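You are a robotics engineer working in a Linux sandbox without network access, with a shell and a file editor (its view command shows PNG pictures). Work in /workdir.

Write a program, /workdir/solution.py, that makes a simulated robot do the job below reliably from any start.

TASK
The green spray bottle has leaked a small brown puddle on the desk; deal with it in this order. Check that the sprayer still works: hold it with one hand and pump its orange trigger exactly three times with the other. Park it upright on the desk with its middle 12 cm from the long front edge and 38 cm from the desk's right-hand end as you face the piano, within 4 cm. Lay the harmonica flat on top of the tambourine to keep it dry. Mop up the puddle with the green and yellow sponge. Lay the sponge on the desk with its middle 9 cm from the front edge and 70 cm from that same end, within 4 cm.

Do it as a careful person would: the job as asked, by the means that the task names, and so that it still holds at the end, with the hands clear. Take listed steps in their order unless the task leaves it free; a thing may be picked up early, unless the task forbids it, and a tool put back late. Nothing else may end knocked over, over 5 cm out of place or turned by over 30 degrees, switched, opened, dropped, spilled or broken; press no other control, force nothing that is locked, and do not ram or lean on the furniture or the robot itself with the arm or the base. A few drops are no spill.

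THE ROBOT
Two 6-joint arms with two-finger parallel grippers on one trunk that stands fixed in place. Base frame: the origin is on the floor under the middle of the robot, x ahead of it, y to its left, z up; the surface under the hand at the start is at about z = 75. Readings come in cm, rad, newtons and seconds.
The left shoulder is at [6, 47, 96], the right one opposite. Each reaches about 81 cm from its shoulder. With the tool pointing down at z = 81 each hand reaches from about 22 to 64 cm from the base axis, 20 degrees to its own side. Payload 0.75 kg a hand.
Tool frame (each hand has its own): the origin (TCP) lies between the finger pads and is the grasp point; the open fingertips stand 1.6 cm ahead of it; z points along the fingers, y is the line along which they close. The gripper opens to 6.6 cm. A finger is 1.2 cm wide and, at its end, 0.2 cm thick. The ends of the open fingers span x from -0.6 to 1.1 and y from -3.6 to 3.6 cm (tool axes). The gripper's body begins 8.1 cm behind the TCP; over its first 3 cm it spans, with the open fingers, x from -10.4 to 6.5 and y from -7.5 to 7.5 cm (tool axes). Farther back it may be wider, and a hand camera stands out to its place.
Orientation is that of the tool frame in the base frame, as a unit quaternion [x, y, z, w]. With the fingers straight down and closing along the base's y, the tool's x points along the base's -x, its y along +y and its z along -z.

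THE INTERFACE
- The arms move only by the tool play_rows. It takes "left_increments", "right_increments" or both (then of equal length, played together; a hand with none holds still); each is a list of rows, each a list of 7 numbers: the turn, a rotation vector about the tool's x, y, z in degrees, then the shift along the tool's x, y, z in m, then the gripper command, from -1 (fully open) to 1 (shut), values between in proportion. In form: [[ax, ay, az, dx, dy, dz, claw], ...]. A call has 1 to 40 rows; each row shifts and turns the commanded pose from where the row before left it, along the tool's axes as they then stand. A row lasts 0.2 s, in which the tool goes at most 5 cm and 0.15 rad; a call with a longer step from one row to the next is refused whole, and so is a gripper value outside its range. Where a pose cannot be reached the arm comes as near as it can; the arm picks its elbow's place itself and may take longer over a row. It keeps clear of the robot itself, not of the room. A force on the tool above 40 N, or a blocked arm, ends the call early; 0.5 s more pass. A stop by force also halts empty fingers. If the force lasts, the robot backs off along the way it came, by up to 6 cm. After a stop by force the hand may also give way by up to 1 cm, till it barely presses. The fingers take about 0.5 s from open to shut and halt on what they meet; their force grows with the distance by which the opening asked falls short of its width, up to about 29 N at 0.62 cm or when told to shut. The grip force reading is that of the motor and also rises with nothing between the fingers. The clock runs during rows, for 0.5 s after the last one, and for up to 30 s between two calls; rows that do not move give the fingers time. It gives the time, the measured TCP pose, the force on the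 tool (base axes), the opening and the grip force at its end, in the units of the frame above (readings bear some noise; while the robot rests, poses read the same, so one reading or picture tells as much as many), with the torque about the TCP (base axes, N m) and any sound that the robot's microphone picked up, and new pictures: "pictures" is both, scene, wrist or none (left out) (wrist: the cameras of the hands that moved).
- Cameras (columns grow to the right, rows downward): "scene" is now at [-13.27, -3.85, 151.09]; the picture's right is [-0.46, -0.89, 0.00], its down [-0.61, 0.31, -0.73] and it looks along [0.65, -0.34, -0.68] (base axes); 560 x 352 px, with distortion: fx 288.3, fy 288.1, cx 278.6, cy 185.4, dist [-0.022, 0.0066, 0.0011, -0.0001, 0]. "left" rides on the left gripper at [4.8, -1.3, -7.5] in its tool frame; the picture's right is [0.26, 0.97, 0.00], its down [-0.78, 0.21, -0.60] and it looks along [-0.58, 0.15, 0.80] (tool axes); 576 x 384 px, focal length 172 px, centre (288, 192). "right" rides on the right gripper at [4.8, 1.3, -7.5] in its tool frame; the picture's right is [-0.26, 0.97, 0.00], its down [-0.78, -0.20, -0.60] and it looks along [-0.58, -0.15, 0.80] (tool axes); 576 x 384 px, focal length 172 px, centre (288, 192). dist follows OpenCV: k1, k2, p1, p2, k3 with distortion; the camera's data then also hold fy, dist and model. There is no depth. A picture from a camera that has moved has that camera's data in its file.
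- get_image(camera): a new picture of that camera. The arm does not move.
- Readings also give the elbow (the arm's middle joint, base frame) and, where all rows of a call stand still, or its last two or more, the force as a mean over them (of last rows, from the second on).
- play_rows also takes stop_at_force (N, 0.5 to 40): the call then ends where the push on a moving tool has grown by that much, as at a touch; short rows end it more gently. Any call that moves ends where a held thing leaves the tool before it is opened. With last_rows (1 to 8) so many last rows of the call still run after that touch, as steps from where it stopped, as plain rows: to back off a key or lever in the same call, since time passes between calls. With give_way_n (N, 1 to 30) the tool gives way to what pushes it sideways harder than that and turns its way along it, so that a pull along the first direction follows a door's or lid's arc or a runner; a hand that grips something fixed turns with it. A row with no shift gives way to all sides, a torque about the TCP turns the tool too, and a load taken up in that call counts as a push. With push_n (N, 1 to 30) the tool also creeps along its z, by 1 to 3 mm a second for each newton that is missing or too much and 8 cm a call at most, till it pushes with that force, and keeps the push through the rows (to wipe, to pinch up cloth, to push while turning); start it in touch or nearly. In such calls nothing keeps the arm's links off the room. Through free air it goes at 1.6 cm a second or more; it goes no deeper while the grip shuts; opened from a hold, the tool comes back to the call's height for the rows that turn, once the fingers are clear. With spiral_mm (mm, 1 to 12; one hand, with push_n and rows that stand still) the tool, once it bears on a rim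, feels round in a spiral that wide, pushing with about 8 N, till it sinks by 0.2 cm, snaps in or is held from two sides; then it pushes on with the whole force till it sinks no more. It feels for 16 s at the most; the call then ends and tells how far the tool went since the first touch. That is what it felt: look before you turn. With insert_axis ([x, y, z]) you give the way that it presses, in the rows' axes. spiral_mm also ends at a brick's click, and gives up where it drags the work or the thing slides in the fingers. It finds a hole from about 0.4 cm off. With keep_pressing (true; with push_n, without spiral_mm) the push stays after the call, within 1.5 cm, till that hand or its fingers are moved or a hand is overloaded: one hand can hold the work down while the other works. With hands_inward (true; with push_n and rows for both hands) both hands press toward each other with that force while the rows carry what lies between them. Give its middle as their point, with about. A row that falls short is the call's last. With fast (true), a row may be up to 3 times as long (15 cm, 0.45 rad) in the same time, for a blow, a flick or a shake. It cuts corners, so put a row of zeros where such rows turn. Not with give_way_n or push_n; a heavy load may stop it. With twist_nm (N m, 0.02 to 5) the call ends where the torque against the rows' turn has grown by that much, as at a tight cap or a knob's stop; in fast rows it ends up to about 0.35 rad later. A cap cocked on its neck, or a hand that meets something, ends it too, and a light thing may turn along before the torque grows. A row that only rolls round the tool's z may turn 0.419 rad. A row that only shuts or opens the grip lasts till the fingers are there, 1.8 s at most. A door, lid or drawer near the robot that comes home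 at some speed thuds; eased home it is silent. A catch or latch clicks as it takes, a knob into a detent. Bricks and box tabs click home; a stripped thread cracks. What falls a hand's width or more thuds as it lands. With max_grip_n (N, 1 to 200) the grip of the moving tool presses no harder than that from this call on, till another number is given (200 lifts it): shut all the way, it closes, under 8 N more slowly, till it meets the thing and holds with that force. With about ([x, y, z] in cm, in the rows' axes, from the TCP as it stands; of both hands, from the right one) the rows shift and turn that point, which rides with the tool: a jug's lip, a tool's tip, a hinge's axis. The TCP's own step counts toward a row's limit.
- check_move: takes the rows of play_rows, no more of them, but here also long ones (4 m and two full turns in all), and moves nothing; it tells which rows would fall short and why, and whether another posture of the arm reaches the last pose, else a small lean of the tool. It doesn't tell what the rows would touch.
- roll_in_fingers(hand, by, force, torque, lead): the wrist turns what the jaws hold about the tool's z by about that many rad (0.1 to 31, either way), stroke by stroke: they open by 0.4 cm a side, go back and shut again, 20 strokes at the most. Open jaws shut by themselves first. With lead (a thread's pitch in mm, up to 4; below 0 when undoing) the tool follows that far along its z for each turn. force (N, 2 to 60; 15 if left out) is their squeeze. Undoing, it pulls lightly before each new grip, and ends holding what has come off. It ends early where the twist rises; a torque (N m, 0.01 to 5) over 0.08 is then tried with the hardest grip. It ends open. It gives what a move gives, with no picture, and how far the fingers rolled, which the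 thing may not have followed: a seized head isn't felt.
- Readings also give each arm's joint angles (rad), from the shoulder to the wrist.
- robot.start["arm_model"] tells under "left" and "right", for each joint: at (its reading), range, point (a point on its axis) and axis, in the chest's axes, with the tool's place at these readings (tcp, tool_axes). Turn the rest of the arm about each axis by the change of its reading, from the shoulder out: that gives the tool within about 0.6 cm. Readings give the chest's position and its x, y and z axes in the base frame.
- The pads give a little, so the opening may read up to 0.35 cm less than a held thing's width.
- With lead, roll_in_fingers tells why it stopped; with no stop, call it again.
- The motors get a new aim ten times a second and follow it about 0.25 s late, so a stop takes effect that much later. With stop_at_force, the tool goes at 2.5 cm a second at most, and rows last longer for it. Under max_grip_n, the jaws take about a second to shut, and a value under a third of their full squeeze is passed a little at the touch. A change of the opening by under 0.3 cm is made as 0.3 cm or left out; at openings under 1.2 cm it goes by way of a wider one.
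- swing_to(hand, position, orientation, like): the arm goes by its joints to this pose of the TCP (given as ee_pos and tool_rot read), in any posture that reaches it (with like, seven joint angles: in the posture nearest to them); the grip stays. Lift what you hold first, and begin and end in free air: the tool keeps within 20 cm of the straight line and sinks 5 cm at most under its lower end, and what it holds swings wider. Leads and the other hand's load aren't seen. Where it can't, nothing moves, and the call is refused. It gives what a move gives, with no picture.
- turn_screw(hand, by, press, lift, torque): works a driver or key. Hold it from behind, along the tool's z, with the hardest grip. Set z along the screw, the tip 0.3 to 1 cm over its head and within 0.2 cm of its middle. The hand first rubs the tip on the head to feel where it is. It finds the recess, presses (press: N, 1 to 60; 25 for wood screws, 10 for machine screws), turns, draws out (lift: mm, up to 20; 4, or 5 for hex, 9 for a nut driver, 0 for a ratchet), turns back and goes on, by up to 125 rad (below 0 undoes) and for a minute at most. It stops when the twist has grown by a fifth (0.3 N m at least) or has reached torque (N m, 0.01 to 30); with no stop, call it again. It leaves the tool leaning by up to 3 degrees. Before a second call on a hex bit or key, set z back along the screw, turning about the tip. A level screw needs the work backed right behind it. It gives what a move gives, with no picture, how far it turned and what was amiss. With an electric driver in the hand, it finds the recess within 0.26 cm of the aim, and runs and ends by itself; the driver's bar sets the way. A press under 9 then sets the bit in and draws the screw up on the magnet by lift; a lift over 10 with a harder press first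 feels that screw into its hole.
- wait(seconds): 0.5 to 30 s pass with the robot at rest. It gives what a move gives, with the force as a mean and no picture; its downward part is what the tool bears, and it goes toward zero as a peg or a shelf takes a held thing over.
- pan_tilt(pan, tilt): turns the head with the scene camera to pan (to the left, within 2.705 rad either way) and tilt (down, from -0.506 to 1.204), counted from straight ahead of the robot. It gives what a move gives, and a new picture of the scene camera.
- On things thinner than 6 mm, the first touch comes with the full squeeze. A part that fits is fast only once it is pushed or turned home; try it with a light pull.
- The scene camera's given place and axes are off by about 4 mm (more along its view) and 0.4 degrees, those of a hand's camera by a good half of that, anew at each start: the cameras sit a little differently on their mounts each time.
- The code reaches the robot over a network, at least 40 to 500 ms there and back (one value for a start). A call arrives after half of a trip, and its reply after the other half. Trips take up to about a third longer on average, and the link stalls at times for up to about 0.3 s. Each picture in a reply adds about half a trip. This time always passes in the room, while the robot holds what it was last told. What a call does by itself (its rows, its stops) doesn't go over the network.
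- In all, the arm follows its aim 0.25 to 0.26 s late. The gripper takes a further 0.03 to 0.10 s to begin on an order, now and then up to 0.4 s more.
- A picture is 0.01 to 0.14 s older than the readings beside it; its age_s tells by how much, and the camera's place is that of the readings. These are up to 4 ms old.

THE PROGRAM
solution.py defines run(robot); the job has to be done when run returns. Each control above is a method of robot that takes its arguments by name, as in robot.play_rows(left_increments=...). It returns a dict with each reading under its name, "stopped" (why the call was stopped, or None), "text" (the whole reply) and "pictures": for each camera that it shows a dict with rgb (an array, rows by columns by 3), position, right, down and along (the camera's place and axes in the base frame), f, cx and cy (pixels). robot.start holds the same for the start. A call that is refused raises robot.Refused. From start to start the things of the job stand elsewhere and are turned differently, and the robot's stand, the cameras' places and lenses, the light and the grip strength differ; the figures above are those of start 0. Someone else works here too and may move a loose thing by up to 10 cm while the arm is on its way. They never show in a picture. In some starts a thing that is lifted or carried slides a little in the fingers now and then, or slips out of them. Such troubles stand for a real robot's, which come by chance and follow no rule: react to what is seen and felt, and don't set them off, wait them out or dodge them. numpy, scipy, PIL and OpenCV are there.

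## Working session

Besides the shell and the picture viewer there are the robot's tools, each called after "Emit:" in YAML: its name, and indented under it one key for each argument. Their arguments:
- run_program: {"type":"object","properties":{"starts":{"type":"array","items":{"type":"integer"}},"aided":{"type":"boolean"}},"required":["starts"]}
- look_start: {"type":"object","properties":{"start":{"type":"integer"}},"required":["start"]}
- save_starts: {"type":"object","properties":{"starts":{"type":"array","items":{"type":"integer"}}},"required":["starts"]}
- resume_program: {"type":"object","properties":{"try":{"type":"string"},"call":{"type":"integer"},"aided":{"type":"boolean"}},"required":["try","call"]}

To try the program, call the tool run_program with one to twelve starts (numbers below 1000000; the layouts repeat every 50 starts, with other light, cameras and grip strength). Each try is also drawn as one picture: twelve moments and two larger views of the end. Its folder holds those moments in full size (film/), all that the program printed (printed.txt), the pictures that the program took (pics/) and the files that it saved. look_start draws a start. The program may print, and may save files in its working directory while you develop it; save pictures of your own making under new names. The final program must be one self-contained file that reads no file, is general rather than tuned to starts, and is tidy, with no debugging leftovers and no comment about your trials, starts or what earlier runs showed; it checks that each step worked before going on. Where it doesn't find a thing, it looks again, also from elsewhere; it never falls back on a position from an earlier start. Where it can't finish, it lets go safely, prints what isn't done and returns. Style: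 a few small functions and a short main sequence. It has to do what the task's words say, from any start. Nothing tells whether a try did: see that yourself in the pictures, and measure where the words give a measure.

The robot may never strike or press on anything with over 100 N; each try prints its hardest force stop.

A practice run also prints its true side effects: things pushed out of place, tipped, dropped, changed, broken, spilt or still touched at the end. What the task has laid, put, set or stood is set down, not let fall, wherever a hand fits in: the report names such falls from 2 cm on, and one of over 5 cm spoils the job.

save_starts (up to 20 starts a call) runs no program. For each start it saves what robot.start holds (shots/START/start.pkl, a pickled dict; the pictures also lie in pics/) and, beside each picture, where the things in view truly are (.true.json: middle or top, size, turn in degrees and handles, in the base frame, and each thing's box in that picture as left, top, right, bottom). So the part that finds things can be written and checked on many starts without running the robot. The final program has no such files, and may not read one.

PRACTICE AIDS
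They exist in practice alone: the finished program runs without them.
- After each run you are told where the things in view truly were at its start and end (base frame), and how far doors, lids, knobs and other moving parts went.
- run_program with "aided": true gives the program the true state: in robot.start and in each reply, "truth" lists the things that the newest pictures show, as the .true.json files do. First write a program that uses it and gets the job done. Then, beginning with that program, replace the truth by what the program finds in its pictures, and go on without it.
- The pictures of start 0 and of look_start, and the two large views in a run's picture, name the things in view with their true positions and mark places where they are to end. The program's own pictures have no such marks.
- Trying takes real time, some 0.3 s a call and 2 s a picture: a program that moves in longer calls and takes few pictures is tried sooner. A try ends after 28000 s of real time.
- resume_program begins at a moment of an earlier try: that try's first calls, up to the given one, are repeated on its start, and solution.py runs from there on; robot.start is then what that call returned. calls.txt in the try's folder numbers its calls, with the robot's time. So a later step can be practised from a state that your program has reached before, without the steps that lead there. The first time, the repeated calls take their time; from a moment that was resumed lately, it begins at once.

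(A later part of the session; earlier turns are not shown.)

```bash
cd /workdir && cat mk.sh && cat src/b_arm.py
```

```text
#!/bin/sh
cd /workdir; cat src/a_see.py src/b_arm.py src/c_job.py "$@" > solution.py; python -c "import solution"


# ---------------------------------------------------------------- the arms

UPPER_ARM, FOREARM, HAND = 30.59, 30.0, 20.0
SAG = 0.7    # how far the tool hangs below its aim
CLEAR_HEIGHT = DESK + 30
TRUNK = grid((5.5, 18), (-60, 60), 1.5, 8.3).reshape(-1, 3)
# Balls (x, y, z and radius, in the tool's frame) that cover a hand: the open fingers; the marker, camera and body.
FINGER_BALLS = [(0, 4.4, -3, 1.0), (0, -4.4, -3, 1.0), (0, 5.0, -6, 1.6), (0, -5.0, -6, 1.6)]
HAND_BALLS = np.array(FINGER_BALLS + [(-9.2, 0, -9.4, 1.5), (4.8, 0, -9, 2.3), (0, 5.3, -10, 2.3), (0, -5.3, -10, 2.3),
                                      (0, 0, -14, 3.5)])


class Link:
    """The robot, with its newest readings and the number of clicks that it has heard."""

    def __init__(self, robot):
        self.robot, self.start, self.readings, self.clicks = robot, robot.start, dict(robot.start), 0

    def call(self, control, **arguments):
        try:
            reply = getattr(self.robot, control)(**arguments)
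        except self.robot.Refused as refusal:
            raise Trouble(f"the robot refused a move: {refusal}")
        self.readings.update(reply)
        self.clicks += str(reply.get("heard")).count("click")
        return reply


class Arm:
    """One arm. Its poses are corrected to what the head camera sees; only aim is kept as the motors read it.

    Its joints are: azimuth, rise of the upper arm, rise of the forearm, and the wrist's roll, pitch and roll.
    """

    def __init__(self, link, side, rest):
        self.link, self.side, self.rest = link, side, rest
        self.shoulder = np.add(link.start["chest position"], link.start["arm_model"][side]["point"][1])
        self.gain = View(link.start["pictures"][side]).gain
        self.offset, self.twist = np.zeros(3), np.zeros(3)
        self.lens, self.clarity = np.zeros(3), 0.8
        self.aim, self.claw, self.load = self.reading(), -1.0, None
        self.blocked = []    # where the wrist was to be when a grasp was held up

    def reading(self):
        return (np.array(self.link.readings[self.side + "_ee_pos"], float),
                Rotation.from_quat(self.link.readings[self.side + "_tool_rot"]).as_matrix())

    def width(self):
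        return self.link.readings[self.side + "_width"]

    def pose(self):
        return self.corrected(self.reading(), 1)

    def corrected(self, pose, way):
        """A read pose as it truly is (way 1), or the reverse (way -1)."""
        return pose[0] + way * self.offset, self.links(self.joints(pose) + way * np.r_[0, 0, 0, self.twist])[2][1]

    def joints(self, pose):
        wrist = pose[0] - HAND * pose[1][:, 2] - self.shoulder
        span = min(np.linalg.norm(wrist), UPPER_ARM + FOREARM - 0.01)
        azimuth, rise = np.arctan2(wrist[1], wrist[0]), np.arctan2(wrist[2], np.hypot(*wrist[:2]))
        upper = rise + np.arccos((UPPER_ARM ** 2 + span ** 2 - FOREARM ** 2) / (2 * UPPER_ARM * span))
        lower = rise - np.arccos((FOREARM ** 2 + span ** 2 - UPPER_ARM ** 2) / (2 * FOREARM * span))
        forearm = Rotation.from_euler("ZY", [azimuth, -lower]).as_matrix()
        return np.r_[azimuth, upper, lower, Rotation.from_matrix(forearm.T @ pose[1] @ LEVEL.T).as_euler("XYX")]

    def links(self, joints):
        """The elbow, the wrist and the tool's pose."""
        upper, lower = Rotation.from_euler("ZY", [[joints[0], -joints[1]], [joints[0], -joints[2]]]).as_matrix()
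        elbow = self.shoulder + UPPER_ARM * upper[:, 0]
        wrist = elbow + FOREARM * lower[:, 0]
        rot = lower @ Rotation.from_euler("XYX", joints[3:]).as_matrix() @ LEVEL
        return elbow, wrist, (wrist + HAND * rot[:, 2], rot)

    def slack(self, pose, clouds):
        """The room in cm that a pose leaves to the sure obstacles and the arm's limits, and to the likely obstacles."""
        joints = self.joints(pose)
        elbow, wrist, _ = self.links(joints)
        limits = min(joints[1] - 0.2, 2.9 - abs(joints[3]), 2.9 - abs(joints[5]), 2.1 - joints[4], joints[4] - 0.3)
        centres = np.vstack([placed(HAND_BALLS[:, :3], pose), np.linspace(elbow, wrist, 9)])
        radii = np.r_[HAND_BALLS[:, 3], [4] * 9] + 0.7
        sure, likely = (np.minimum(cloud.query(centres)[0], centres[:, 2] - DESK) - radii for cloud in clouds)
        if any(np.linalg.norm(wrist - spot) < 4 for spot in self.blocked):
            sure[0] = min(sure[0], -0.9)
        return min(*sure, 58 - np.linalg.norm(wrist - self.shoulder), 20 * limits), min(likely[len(FINGER_BALLS):])

    def play(self, poses, claws=None):
        """Lead the aim through the poses, a row each. Gives False if something stopped it."""
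        rows = []
        for pose, claw in zip(poses, [self.claw] * len(poses) if claws is None else claws):
            step = chain(inverse(self.aim), pose)
            rows.append(np.r_[Rotation.from_matrix(step[1]).as_rotvec(degrees=True), step[0] / 100, claw].tolist())
            self.aim, self.claw = pose, claw
        for first in range(0, len(rows), 40):
            reply = self.link.call("play_rows", **{self.side + "_increments": rows[first:first + 40]})
            if reply["stopped"]:
                self.aim = self.reading()
                return False
        return True

    def line(self, aim, pace):
        """Poses on a straight line to aim, easing in and out; the joints choose which way round the tool turns."""
        start, end = self.joints(self.aim), self.joints(aim)
        shares = easing(max(np.linalg.norm(aim[0] - self.aim[0]) / pace, np.abs(end - start).sum() / 0.09))
        return [(self.aim[0] + s * (aim[0] - self.aim[0]), self.links(start + s * (end - start))[2][1])
                for s in shares[:-1]] + [aim]

    def move(self, goal):
        require(self.play(self.line(self.corrected(goal, -1), 2.0)), f"the {self.side} arm was stopped")

    def nudge(self, by):
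        return self.play(self.line(shifted(self.aim, by), 1.0))

    def travel(self, goal):
        """Go up clear of the things on the desk, across, and down to goal."""
        start, end = self.joints(self.aim), self.joints(self.corrected(goal, -1))
        stops, poses = [start, self.raised(start), self.raised(end), end], []
        for a, b in zip(stops, stops[1:]):
            count = int(np.ceil(np.abs(b - a) @ [18, 7, 12, 7.5, 7.5, 7.5]))
            poses += [self.links(a + (b - a) * (k + 1) / count)[2] for k in range(count)]
        require(self.play(poses), f"the {self.side} arm was stopped")

    def raised(self, joints):
        while self.links(joints)[2][0][2] < CLEAR_HEIGHT and joints[2] < 1.0:
            joints = joints + [0, 0.02, 0.02, 0, 0, 0]
        return joints

    def settle(self, goal, within=0.3):
        """In free air, shift the aim till the soft joints have brought the tool this near to goal along its axes."""
        gain = np.ones(3)
        for _ in range(9):
            now = self.pose()
            miss, swivel = now[1].T @ (goal[0] - now[0]), goal[1] @ now[1].T
            if np.all(np.abs(miss) < within) and Rotation.from_matrix(swivel).magnitude() < 0.035:
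                return
            miss *= np.abs(miss) > 0.7 * np.array(within)
            aim = self.aim[0] + now[1] @ (gain * miss), swivel @ self.aim[1]
            require(np.linalg.norm(self.aim[0] - self.reading()[0]) < 4.5 and self.play(self.line(aim, 1.5)),
                    f"the {self.side} arm was held back")
            stuck = np.abs(now[1].T @ (self.pose()[0] - now[0])) < 0.3 * np.abs(miss)
            gain = np.where(stuck & (np.abs(miss) < 0.6), np.minimum(1.6 * gain, 2.5), 1)

    def lower(self, target):
        """Step down to target, or till something holds the tool up; gives how far above target it ended."""
        moving = False
        for _ in range(20):
            miss, height = target - self.pose()[0], self.reading()[0][2]
            if miss[2] > -0.15:
                break
            step = np.clip(miss * [0.6, 0.6, 1], -0.8, 0.8)
            free = self.nudge(step)
            followed = self.reading()[0][2] - height < 0.3 * step[2]
            if not free or not followed and self.reading()[0][2] - self.aim[0][2] > (1.0 if moving else 2.2):
                break
            moving = moving or followed
        return self.pose()[0][2] - target[2]

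    def relax(self, press=0.0):
        """Put the aim where the joints hold the tool as it is, or by press lower."""
        self.nudge(self.reading()[0] + UP * (SAG - press) - self.aim[0])

    def jaws(self, width):
        claw = 1 - 2 * width / OPENING
        if not self.play([self.aim] * 7, [*np.linspace(self.claw, claw, 5)[1:], claw, claw, claw]):
            self.play([self.aim] * 4)

    def holds(self):
        return bool(self.load) and self.load.thing.widths[0] < self.width() < self.load.thing.widths[1]

    def look(self, scene=None):
        """The hand camera's view. Given the head camera's scene, the arm's errors are first measured against it."""
        view = View(self.link.call("get_image", camera=self.side)["pictures"][self.side], self.gain)
        read = self.reading()
        if self.width() > OPENING - 0.1:
            lens, clarity = lens_error(view, read)
            if clarity > self.clarity and np.linalg.norm(lens) < 0.7:
                self.lens, self.clarity = lens, clarity
        mount = chain(inverse(read), (view.origin + read[1] @ self.lens, view.axes.T))

        def place_camera():
            view.origin, axes = chain(self.pose(), mount)
            view.axes = axes.T
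        place_camera()
        if scene:
            now, joints = self.pose(), self.joints(read)
            shift, rot, agreement = register(view, scene, now[0])
            if agreement > 0.7:
                forearm = self.links(joints * [1, 1, 1, 0, 0, 0])[2][1] @ LEVEL.T
                wrist = Rotation.from_matrix(forearm.T @ rot @ now[1] @ LEVEL.T).as_euler("XYX")
                self.offset, self.twist = self.offset + shift, (wrist - joints[3:] + np.pi) % (2 * np.pi) - np.pi
                place_camera()
        return view


def easing(rows):
    """The shares of a way, one for each of at least so many rows, that begin and end slowly."""
    count = int(rows) + 1
    return 0.5 - 0.5 * np.cos(np.pi * np.arange(1, count + 1) / count)


# ---------------------------------------------------------------- planning

Plan = namedtuple("Plan", "slack grip goal")
Load = namedtuple("Load", "thing grip origin")


def route(arm, grip, start, goal, lift):
    """A function from the share of the way to the pose of a thing that is carried upright, turning as the wrist can."""
    rolled = np.degrees((arm.joints(chain(goal, grip)) - arm.joints(chain(start, grip))) @ [1, 0, 0, 0, 0, -1])
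    swing = (heading(goal) - heading(start) - rolled + 180) % 360 - 180 + rolled
    return (lambda share: on_desk(start[0] + share * (goal[0] - start[0]), heading(start) + share * swing, lift)), swing


def plan(arm, thing, start, goals, clouds):
    """The grip and the goal that leave most room; an upright hand, a high camera and a short turn are preferred."""
    plans = {-np.inf: Plan(-np.inf, None, None)}
    for grip in thing.grips:
        taking = arm.slack(chain(start, grip), clouds)
        for goal in goals if taking[0] > -2 else []:
            way, swing = route(arm, grip, start, goal, thing.lift)
            poses = [way(share) for share in (0, 0.25, 0.5, 0.75, 1)] + [goal]
            sure, likely = np.transpose([taking] + [arm.slack(chain(pose, grip), clouds) for pose in poses])
            room = np.interp([sure.min(), likely[0], likely[1:-1].min(), likely[-1]], [-9, 0.5, 3, 8], [-9, 0.5, 2, 3])
            merit = room @ [2, 0.8, 0.4, 0.8] - 4 * grip[1][2, 2] + 1.5 * grip[1][2, 0] - abs(swing) / 200
            plans[merit - 4 * (sure.min() < -0.5)] = Plan(sure.min(), grip, goal)
    return plans[max(plans)]


def turns(spot, height=0.0):
    return [on_desk(spot, yaw, height) for yaw in range(0, 360, 15)]


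# ---------------------------------------------------------------- finding, taking and laying things

class Workplace:
    """The robot at the desk, and what it knows of it."""

    def __init__(self, robot):
        self.link = Link(robot)
        self.left = Arm(self.link, "left", (np.array([33.0, 36, 108]), yawed(-90) @ DOWN))
        self.right = Arm(self.link, "right", (np.array([33.0, -40, 108]), yawed(90) @ DOWN))
        self.scene = self.corner = self.bottle = self.drum = self.puddle = None

    def look(self):
        """A new picture of the head camera, and the bottle's place in it."""
        self.scene = View(self.link.call("pan_tilt", pan=-0.2, tilt=0.95)["pictures"]["scene"])
        pose, quality = search(self.scene, BOTTLE.shape)
        self.bottle = pose if quality > BOTTLE.shape.least else self.bottle

    def survey(self):
        """Take the empty hands out of the way, wide open, and look over the desk."""
        for arm in (self.right, self.left):
            if not arm.load and np.linalg.norm(arm.pose()[0] - arm.rest[0]) > 5:
                if arm.pose()[0][2] < CLEAR_HEIGHT:
                    arm.nudge(UP * 6)
                arm.claw = -1.0
                arm.travel(arm.rest)
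        self.look()

    def views(self):
        """The head camera's view and then, for what that does not show, views of the free hands from other places."""
        yield self.scene
        for arm, sign in ((self.left, 1), (self.right, -1)):
            if not arm.load:
                yield arm.look(self.scene)
                arm.travel((np.array([34.0, 10 * sign, 107]), yawed(-30 * sign) @ DOWN))
                view = arm.look(self.scene)
                arm.travel(arm.rest)
                yield view

    def find(self, shape):
        for view in self.views():
            if self.bottle and shape is HARMONICA.shape:
                view.overlook(placed(vertices(BOTTLE.shape), self.bottle), "metal")
            pose, quality = search(view, shape)
            if quality > shape.least:
                return pose
        raise Trouble(f"the {shape.name} is not to be seen")

    def near(self):
        """A fine grid over the part of the desk that lies before the robot."""
        return grid((self.corner[0] + 3, 54), (-40, 40), 0.25)

    def obstacles(self, thing, pose):
        """Two clouds of points: the known things, with the unknown ones taken to be low, and taken to be tall."""
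        spots = grid((24, 70), (-60, 60), 1.0)
        bare = self.scene.bare(spots) | (apart(spots, pose[0]) < 8) | (apart(spots, self.drum[0]) < 11.5)
        unknown = spots[ndimage.binary_opening(~bare)]
        known = [TRUNK, spots[apart(spots, self.drum[0]) < 10.5] + UP * DRUM_HEIGHT]
        if self.bottle and thing is not BOTTLE:
            known += [placed(vertices(BOTTLE.shape), self.bottle) + margin for margin in block(0.8, 0.8, -3, 0.8)]
        return [cKDTree(np.vstack(known + [unknown + UP * z for z in np.arange(2.5, top, 2.5)])) for top in (8, 16)]

    def grasp(self, arm, thing, pose, grip):
        """Close in on a thing by the hand's own camera and take hold of it."""
        along = np.cross(grip[1][:, 1], UP)
        entry = shifted(grip, thing.entry * np.sign(along @ grip[0]) * along)
        arm.travel(shifted(chain(pose, entry), UP * 8))
        seen = pose
        for scene, height, doubt in ((self.scene, 4.5, 1.0), (None, 3.3, 0.4), (None, 3.3, 0.2)):
            seen, quality = fit(arm.look(scene), thing.shape, seen, (doubt, doubt, 0, 0, 0, 6 * doubt))
            require(quality > 0.8 * thing.shape.least and apart(seen[0], pose[0]) < 3,
                    f"the {thing.shape.name} has moved")
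            if arm.width() > thing.opening + 0.5:
                arm.jaws(thing.opening)
            arm.settle(shifted(chain(seen, entry), UP * height), np.maximum(doubt, (0.4, 0.25, 0.6)))
        arm.blocked.append(placed(-HAND * UP, chain(seen, grip)))
        require(arm.lower(chain(seen, entry)[0]) < 0.7, f"the fingers were held up over the {thing.shape.name}")
        arm.blocked.clear()
        if thing.entry:
            arm.settle(chain(seen, grip), 0.25)
        arm.jaws(0.0)
        arm.load = Load(thing, grip, seen)
        check_hold(arm)

    def free_spots(self):
        """Places on the desk before the robot that are bare and dry."""
        spots, near = grid((10, 23), (53, 80), 3.0).reshape(-1, 3) + self.corner, self.near()
        footprint, wet = rings((6.5, 6.5, 0), (3.5, 3.5, 0), (1, 1, 0))[None], near[stains(self.scene, near)]
        return [spot for spot in spots if self.scene.bare(spot + footprint).all() and not any(apart(wet, spot) < 6.5)]

    def hand_on(self, arm, thing, pose, goals):
        """Move a thing that the arm cannot bring as it lies to a free place from where it can, if there is one."""
        obstacles = self.obstacles(thing, pose)
        fits = np.array([[arm.slack(chain(goal, grip), obstacles)[0] > 0 for goal in goals] for grip in thing.grips])
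        fitting = thing._replace(grips=list(compress(thing.grips, fits.any(axis=1))))
        stops = [stop for spot in self.free_spots() for stop in turns(spot)[::2]
                 if plan(arm, fitting, stop, list(compress(goals, fits.any(axis=0))), obstacles).slack > 1]
        ways = {helper: plan(helper, thing, pose, stops, obstacles) for helper in (self.left, self.right)}
        helper = max(ways, key=lambda helper: ways[helper].slack)
        if ways[helper].slack > -1:
            self.grasp(helper, thing, pose, ways[helper].grip)
            carry(helper, ways[helper].goal)
            set_down(helper, ways[helper].goal)
            self.survey()

    def prepare(self, arm, thing, goals):
        """Where a thing is, in the hand or on the desk, and the plan for taking it to one of the goals."""
        pose, options = (held(arm), [arm.load.grip]) if arm.load else (self.find(thing.shape), thing.grips)
        return pose, plan(arm, thing._replace(grips=options), pose, goals, self.obstacles(thing, pose))

    def bring(self, arm, thing, goals):
        """Pick a thing up unless the arm holds it, and carry it over whichever of the goals suits; gives that goal."""
        pose, way = self.prepare(arm, thing, goals)
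        if way.slack < -0.5 and not arm.load:
            self.hand_on(arm, thing, pose, goals)
            pose, way = self.prepare(arm, thing, goals)
        require(way.slack > -2, f"the {thing.shape.name} cannot be carried there")
        if not arm.load:
            self.grasp(arm, thing, pose, way.grip)
        carry(arm, way.goal)
        return way.goal

    def let_go(self):
        """Put what is still held back where it came from, or else straight down, and open both hands."""
        for arm in (self.left, self.right):
            with suppress(Trouble):
                if arm.holds():
                    carry(arm, arm.load.origin)
                    set_down(arm, arm.load.origin)
            if arm.holds():
                arm.lower(chain(on_desk(held(arm)[0], heading(held(arm))), arm.load.grip)[0])
            if arm.load:
                release(arm)


def held(arm):
    return chain(arm.pose(), inverse(arm.load.grip))


def check_hold(arm):
    require(arm.holds(), f"the {arm.load.thing.shape.name} is not in the hand")


def carry(arm, goal):
    """Lift the load and take it, slowly and upright, over goal."""
    grip = arm.load.grip
    way, swing = route(arm, grip, held(arm), goal, arm.load.thing.lift)
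    arm.settle(chain(way(0), grip), 0.5)
    check_hold(arm)
    shares = easing(max(apart(way(0)[0], goal[0]) / 1.2, abs(swing) / 4))
    arrived = arm.play([arm.corrected(chain(shifted(way(share), UP * SAG), grip), -1) for share in shares])
    check_hold(arm)
    require(arrived, f"the {arm.side} arm was stopped")
    arm.settle(chain(way(1), grip), 0.5)


def release(arm):
    arm.relax()
    arm.jaws(arm.load.thing.opening)
    arm.load = None
    arm.nudge(UP * 6)


def set_down(arm, goal):
    """Lower the load till it bears and let go of it."""
    arm.lower(chain(goal, arm.load.grip)[0] - UP * 0.8)
    check_hold(arm)
    release(arm)
```

```bash
cd /workdir && cat src/c_job.py && cat dev/x.py && cat dev/debug.py
```

```text
# ---------------------------------------------------------------- the job

PUMPS, TRIES = 3, 6
BOTTLE_PLACE, SPONGE_PLACE = np.array([12.0, 38, 0]), np.array([9.0, 70, 0])    # from the desk's front right corner
BOTTLE_MIDDLE = np.array([1.15, 0, 0])
PUMP_POSES = [on_desk((32.5, -11.5), yaw) for yaw in (-105, -115)]
PINCH = np.array([1.6, 0, 15.8]), yawed(90) @ LEVEL    # in the bottle's frame: fingers at the trigger and the neck


def measure_desk(place):
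    """Find the tambourine and the desk's front right corner."""
    place.drum = place.find(TAMBOURINE)
    views = [arm.look(place.scene) for arm in (place.left, place.right)]
    fronts = [border(view, grid((8, 32), ys, 0.25)[::-1], 0.2, 2) for view, ys in zip(views, ((22, 52), (-50, -28)))]
    fronts = [front[0] for front in fronts if front is not None]
    end = border(place.scene, grid((26, 42), (-90, -40), 0.25).transpose(1, 0, 2)[::-1], 0.3, 8)
    require(fronts and np.ptp(fronts) < 3 and end is not None, "the desk's edges are not to be seen")
    place.corner = np.array([np.mean(fronts), end[1], 0])


def straddle_trigger(left, bottle):
    """Bring the open fingers round the neck and the trigger, looking at each step; gives the bottle's pose."""
    def short_of_it(gap):
        return chain(chain(bottle, PINCH), (-UP * gap, np.eye(3)))
    left.move(shifted(short_of_it(10), UP * 4))
    left.move(short_of_it(8))
    bottle, _ = fit(left.look(), BOTTLE.shape, bottle, (1, 1, 1, 3, 3, 3))
    for gap, doubt in ((6, 0.6), (3.5, 0.3), (2.8, 0.2), (0.6, 0.15)):
        bottle, quality = fit(left.look(), SPRAYER, bottle, [doubt] * 3 + [1 + 4 * doubt] * 3)
        require(quality > SPRAYER.least, "the trigger is not to be seen")
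        left.settle(short_of_it(gap), (0.25, 0.13, 0.3) if 1 < gap < 4 else 0.3)
    return bottle


def pump(left, bottle):
    """One stroke. The hand follows the trigger, so that the other finger stays at the neck."""
    left.settle(shifted(chain(bottle, PINCH), UP * 0.3), (0.25, 0.6, 0.5))
    left.relax()
    home = left.aim
    for widths in ([6.0, 5.5, 5.0, 4.5, 4.0] + [3.5] * 4, [4.2, 4.8, 5.4, 6.0] + [OPENING] * 4):
        left.play([shifted(home, -bottle[1][:, 0] * np.clip((5.8 - width) / 2, 0, 0.7)) for width in widths],
                  [1 - 2 * width / OPENING for width in widths])


def test_sprayer(place):
    """Each full stroke clicks. After one that does not, the fingers are set anew."""
    left, right = place.left, place.right
    place.bring(right, BOTTLE, PUMP_POSES)
    try:
        bottle = straddle_trigger(left, held(right))
        for count in range(place.link.clicks, PUMPS):
            if place.link.clicks == count:
                check_hold(right)
                pump(left, bottle)
    finally:
        left.jaws(OPENING)
        left.nudge(-left.pose()[1][:, 2] * 9)
        left.move(left.rest)


def park_bottle(place):
    goals = [shifted(goal, -goal[1] @ BOTTLE_MIDDLE) for goal in turns(place.corner + BOTTLE_PLACE)]
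    set_down(place.right, place.bring(place.right, BOTTLE, goals))


def bottle_parked(place, within=2.4):
    return not place.right.load and apart(placed(BOTTLE_MIDDLE, place.find(BOTTLE.shape)),
                                          place.corner + BOTTLE_PLACE) < within


def lay_harmonica(place):
    """The tambourine is at the end of the arm's reach, so the harmonica goes a little short of its middle."""
    goal = place.bring(place.right, HARMONICA, turns(place.drum[0] - [1.2, 0.9, 0], DRUM_HEIGHT))
    seen, quality = fit(place.right.look(), TAMBOURINE, place.drum, (2, 2, 0, 0, 0, 0))
    require(quality > 0.3 and apart(seen[0], goal[0]) < 4, "the tambourine has moved")
    set_down(place.right, goal)


def harmonica_laid(place):
    """Whether a long thing lies near the middle of the tambourine's skin."""
    place.drum = place.find(TAMBOURINE)
    spots = grid((-8, 8), (-8, 8), 0.25, DRUM_HEIGHT + 1) + place.drum[0] * [1, 1, 0]
    spots = spots[apart(spots, place.drum[0]) < 8]
    light = place.scene.sample(place.scene.rgb[..., 0], spots[None])[0]
    covered = spots[light < 0.85 * np.median(light)]
    return 15 < len(covered) * 0.25 ** 2 < 70 and apart(covered.mean(axis=0), place.drum[0]) < 4


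def find_puddle(place):
    """Which points of the near grid make up the largest stain."""
    spots = place.near()
    for view in place.views():
        labels, _ = ndimage.label(stains(view, spots) & (apart(spots, place.drum[0]) > 14))
        areas = np.bincount(labels.ravel(), minlength=2)[1:] * 0.25 ** 2
        if areas.max() > 18:
            return labels == 1 + areas.argmax()
    raise Trouble("the puddle is not to be seen")


def mop_puddle(place):
    """Rub the sponge round and round on the puddle, first barely touching, then take it aside to have a look."""
    left = place.left
    if place.puddle is None:
        place.puddle = find_puddle(place)
    over = place.bring(left, SPONGE, turns(place.near()[place.puddle].mean(axis=0)))
    touching = chain(over, left.load.grip)
    left.lower(touching[0])
    for radius, depth in ((2.0, 0.1), (3.0, 0.3)):
        for angle in range(0, 360, 45):
            left.settle(shifted(touching, yawed(angle) @ [radius, 0, -depth]), 0.4)
            check_hold(left)
    carry(left, shifted(over, np.array([0, 20, 0])))
    place.look()


def puddle_gone(place):
    if place.puddle is None:
        return False
    for view in place.views():
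        if view.bare(place.near())[place.puddle].mean() > 0.9:
            return stains(view, place.near())[place.puddle].mean() < 0.04
    return False


def lay_sponge(place):
    set_down(place.left, place.bring(place.left, SPONGE, turns(place.corner + SPONGE_PLACE)))


def sponge_laid(place):
    return not place.left.load and apart(place.find(SPONGE.shape)[0], place.corner + SPONGE_PLACE) < 2.4


Step = namedtuple("Step", "words act done")
MEASURE = Step("measure the desk", measure_desk, lambda place: place.corner is not None)
PUMP = Step("pump the sprayer three times", test_sprayer, lambda place: place.link.clicks >= PUMPS)
PARK = Step("park the spray bottle", park_bottle, bottle_parked)
RESCUE = Step("lay the harmonica on the tambourine", lay_harmonica, harmonica_laid)
MOP = Step("mop up the puddle", mop_puddle, puddle_gone)
LAY = Step("lay the sponge down", lay_sponge, sponge_laid)


def attempt(place, step):
    """Act till the step is seen to be done; after trouble, let go and look again. Gives whether it was done."""
    for tries in range(TRIES + 1):
        try:
            if not (place.left.load or place.right.load):
                place.survey()
            if step.done(place):
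                return True
            require(tries < TRIES, "it has been tried often enough")
            step.act(place)
        except Trouble as trouble:
            print(f"Trying to {step.words}: {trouble}.")
            place.let_go()
    return False


def run(robot):
    place = Workplace(robot)
    job = [MEASURE, PUMP, PARK, RESCUE, MOP, LAY]
    review = [PARK._replace(done=lambda place: bottle_parked(place, within=3.2)), RESCUE]
    for steps in (job, review):
        for number, step in enumerate(steps):
            if not attempt(place, step):
                print("Not done:", "; ".join(undone.words for undone in steps[number:]))
                return
    print("All done.")

def run(robot):
    import time
    place = Workplace(robot); place.survey(); rng = np.random.default_rng(0); data = []
    def check(arm, poses):
        rows, last = [], arm.aim
        for pose in poses:
            step = chain(inverse(last), pose); last = pose
            rows.append(np.r_[Rotation.from_matrix(step[1]).as_rotvec(degrees=True), step[0] / 100, arm.claw].tolist())
        return robot.check_move(**{arm.side + '_increments': rows})
    for arm in (place.right, place.left):
        n = 0
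        while n < 260:
            y = rng.uniform(-35, 12) * (1 if arm is place.right else -1)
            pose = (np.array([rng.uniform(20, 31), y, 92.]), yawed(rng.uniform(0, 360)) @ turn([0, rng.choice([-30, -15, 0, 15, 25, 35]), 0]) @ DOWN)
            if arm.slack(pose, [cKDTree(TRUNK)] * 2)[0] < 1.5: continue
            s, e = arm.joints(arm.aim), arm.raised(arm.joints(pose))
            poses = [arm.links(s + (e - s) * k / 6)[2] for k in range(1, 7)] + [shifted(pose, -UP * d) for d in range(0, 17)]
            try: r = check(arm, poses)
            except robot.Refused as x: print('refused', x); n += 1; continue
            data.append((arm.side, pose, r['text'], len(poses))); n += 1
            if len(data) < 4: print(list(r), r['text'][:500])
    pickle.dump(data, open('probe.pkl', 'wb'))
    arm = place.right
    print('lag', arm.reading()[0] - arm.aim[0])
    goal = shifted(arm.aim, np.array([0, 0, 0.5]))
    r = arm.link.call('swing_to', hand='right', position=goal[0].tolist(), orientation=Rotation.from_matrix(goal[1]).as_quat().tolist(), like=arm.link.readings['right_joint angles'])
    arm.aim = goal
    print(r['clock'], [l for l in r['text'].split('\n') if not l.startswith(('left', 'right_', 'chest', 'head'))], 'lag', arm.reading()[0] - arm.aim[0])
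    for d in (3, -3, -3, 3): arm.nudge(UP * d); print('lag', arm.reading()[0] - arm.aim[0])


# ---- development only
import pickle, traceback, sys
np.set_printoptions(precision=2, suppress=True, linewidth=200)
RESUME = None
_LOG, _STATE, _FITS, _NOTES = [], {}, [], []
def note(*a, loud=False):
    s = ' '.join(['[%d %.0fs]' % (len(_LOG), _STATE.get('clock', 0))] + [('%.2f' % v) if isinstance(v, (float, np.floating)) else str(v) for v in a])
    _NOTES.append(s)
    if loud: print(s)
class _Rec:
    def __init__(s, robot):
        s._r = robot; s.start = robot.start; s.Refused = robot.Refused; s.old = []
        if RESUME:
            s.start, log = pickle.load(open('/workdir/runs/%s/log.pkl' % RESUME[0], 'rb'))[:2]; s.old = log[:RESUME[1]]
        _STATE['start'] = s.start
    def __getattr__(s, n):
        def call(**kw):
            if len(_LOG) < len(s.old): assert s.old[len(_LOG)][0] == n, 'replay differs at %d' % len(_LOG)
            rep = s.old[len(_LOG)][2] if len(_LOG) < len(s.old) else getattr(s._r, n)(**kw); _LOG.append((n, kw, dict(rep)))
            if 'clock' in rep: _STATE['clock'] = rep['clock']
            if rep.get('stopped'): note('STOPPED', str(rep['stopped'])[:150], loud='as much as was asked' not in rep['stopped'])
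            if rep.get('heard'): note('SOUND', rep['heard'], loud=rep['heard'] != 'click')
            return rep
        return call
def _p(pose): return '%s %s' % (pose[0], Rotation.from_matrix(pose[1]).as_euler('ZYX', degrees=True).round())
def _wrap(owner, name, after):
    get = (lambda: owner[name]) if isinstance(owner, dict) else (lambda: getattr(owner, name))
    f = get()
    def g(*a, **k):
        out = f(*a, **k); after(out, *a, **k); return out
    g.__name__ = name
    owner.__setitem__(name, g) if isinstance(owner, dict) else setattr(owner, name, g)
def _fit(out, view, shape, guess, doubt, rounds=25):
    if rounds > 6:
        call = max([i for i, l in enumerate(_LOG) for p in (l[2].get('pictures') or {}).values() if p is view.camera] or [-1])
        _FITS.append((call, shape.name, view.origin.copy(), view.axes.copy(), view.gain, out))
        note('fit', call + 1, shape.name[:16], _p(out[0]), 'q', out[1])
def _arm(tag):
    def after(out, arm, *a, **k):
        r = arm.link.readings
        if tag == 'nudge' and sys._getframe(2).f_code.co_name in ('lower', 'relax'): return
        miss = 'miss %s' % (a[0][0] - arm.pose()[0]) if tag == 'settle' else ('-> %s' % (out if not isinstance(out, float) else round(out, 2)))
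        note(' ', tag, arm.side[0], arm.pose()[0], miss, 'lag', (arm.reading()[0] - arm.aim[0]).round(1), 'F', np.round(r[arm.side + '_contact_force']), 'w', arm.width(), r[arm.side + '_gripper_force'])
    return after
_G = globals()
_wrap(_G, 'fit', _fit)
_wrap(_G, 'register', lambda o, *a: note('reg', o[0], Rotation.from_matrix(o[1]).as_rotvec(degrees=True), o[2]))
_wrap(_G, 'lens_error', lambda o, *a: note('lens', o[0], o[1]) if o[1] > 0.8 else 0)
_wrap(_G, 'plan', lambda o, arm, *a: note('plan', arm.side, 'slack', o.slack, *(() if o.grip is None else ('grip', o.grip[0], 'z', o.grip[1][:, 2], 'camhigh', o.grip[1][2, 0], 'goal', _p(o.goal)))))
_wrap(_G, 'measure_desk', lambda o, p: note('corner', p.corner))
for _n in ('settle', 'lower', 'jaws', 'nudge', 'relax'): _wrap(Arm, _n, _arm(_n))
MEASURE = MEASURE._replace(act=measure_desk)
_wrap(_G, 'stains', lambda o, v, s: note('stains', o.sum() / 16))
_require = require
def require(c, m):
    if not c: note('TROUBLE', m); print('[%d]' % len(_LOG), end=' ')
    _require(c, m)
_run = run
def run(robot):
    try: _run(_Rec(robot))
    except Exception: print(traceback.format_exc()[-1200:])
    finally:
        pickle.dump((_STATE['start'], _LOG, _FITS), open('log.pkl', 'wb')); open('notes.txt', 'w').write('\n'.join(_NOTES) + '\n')
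```

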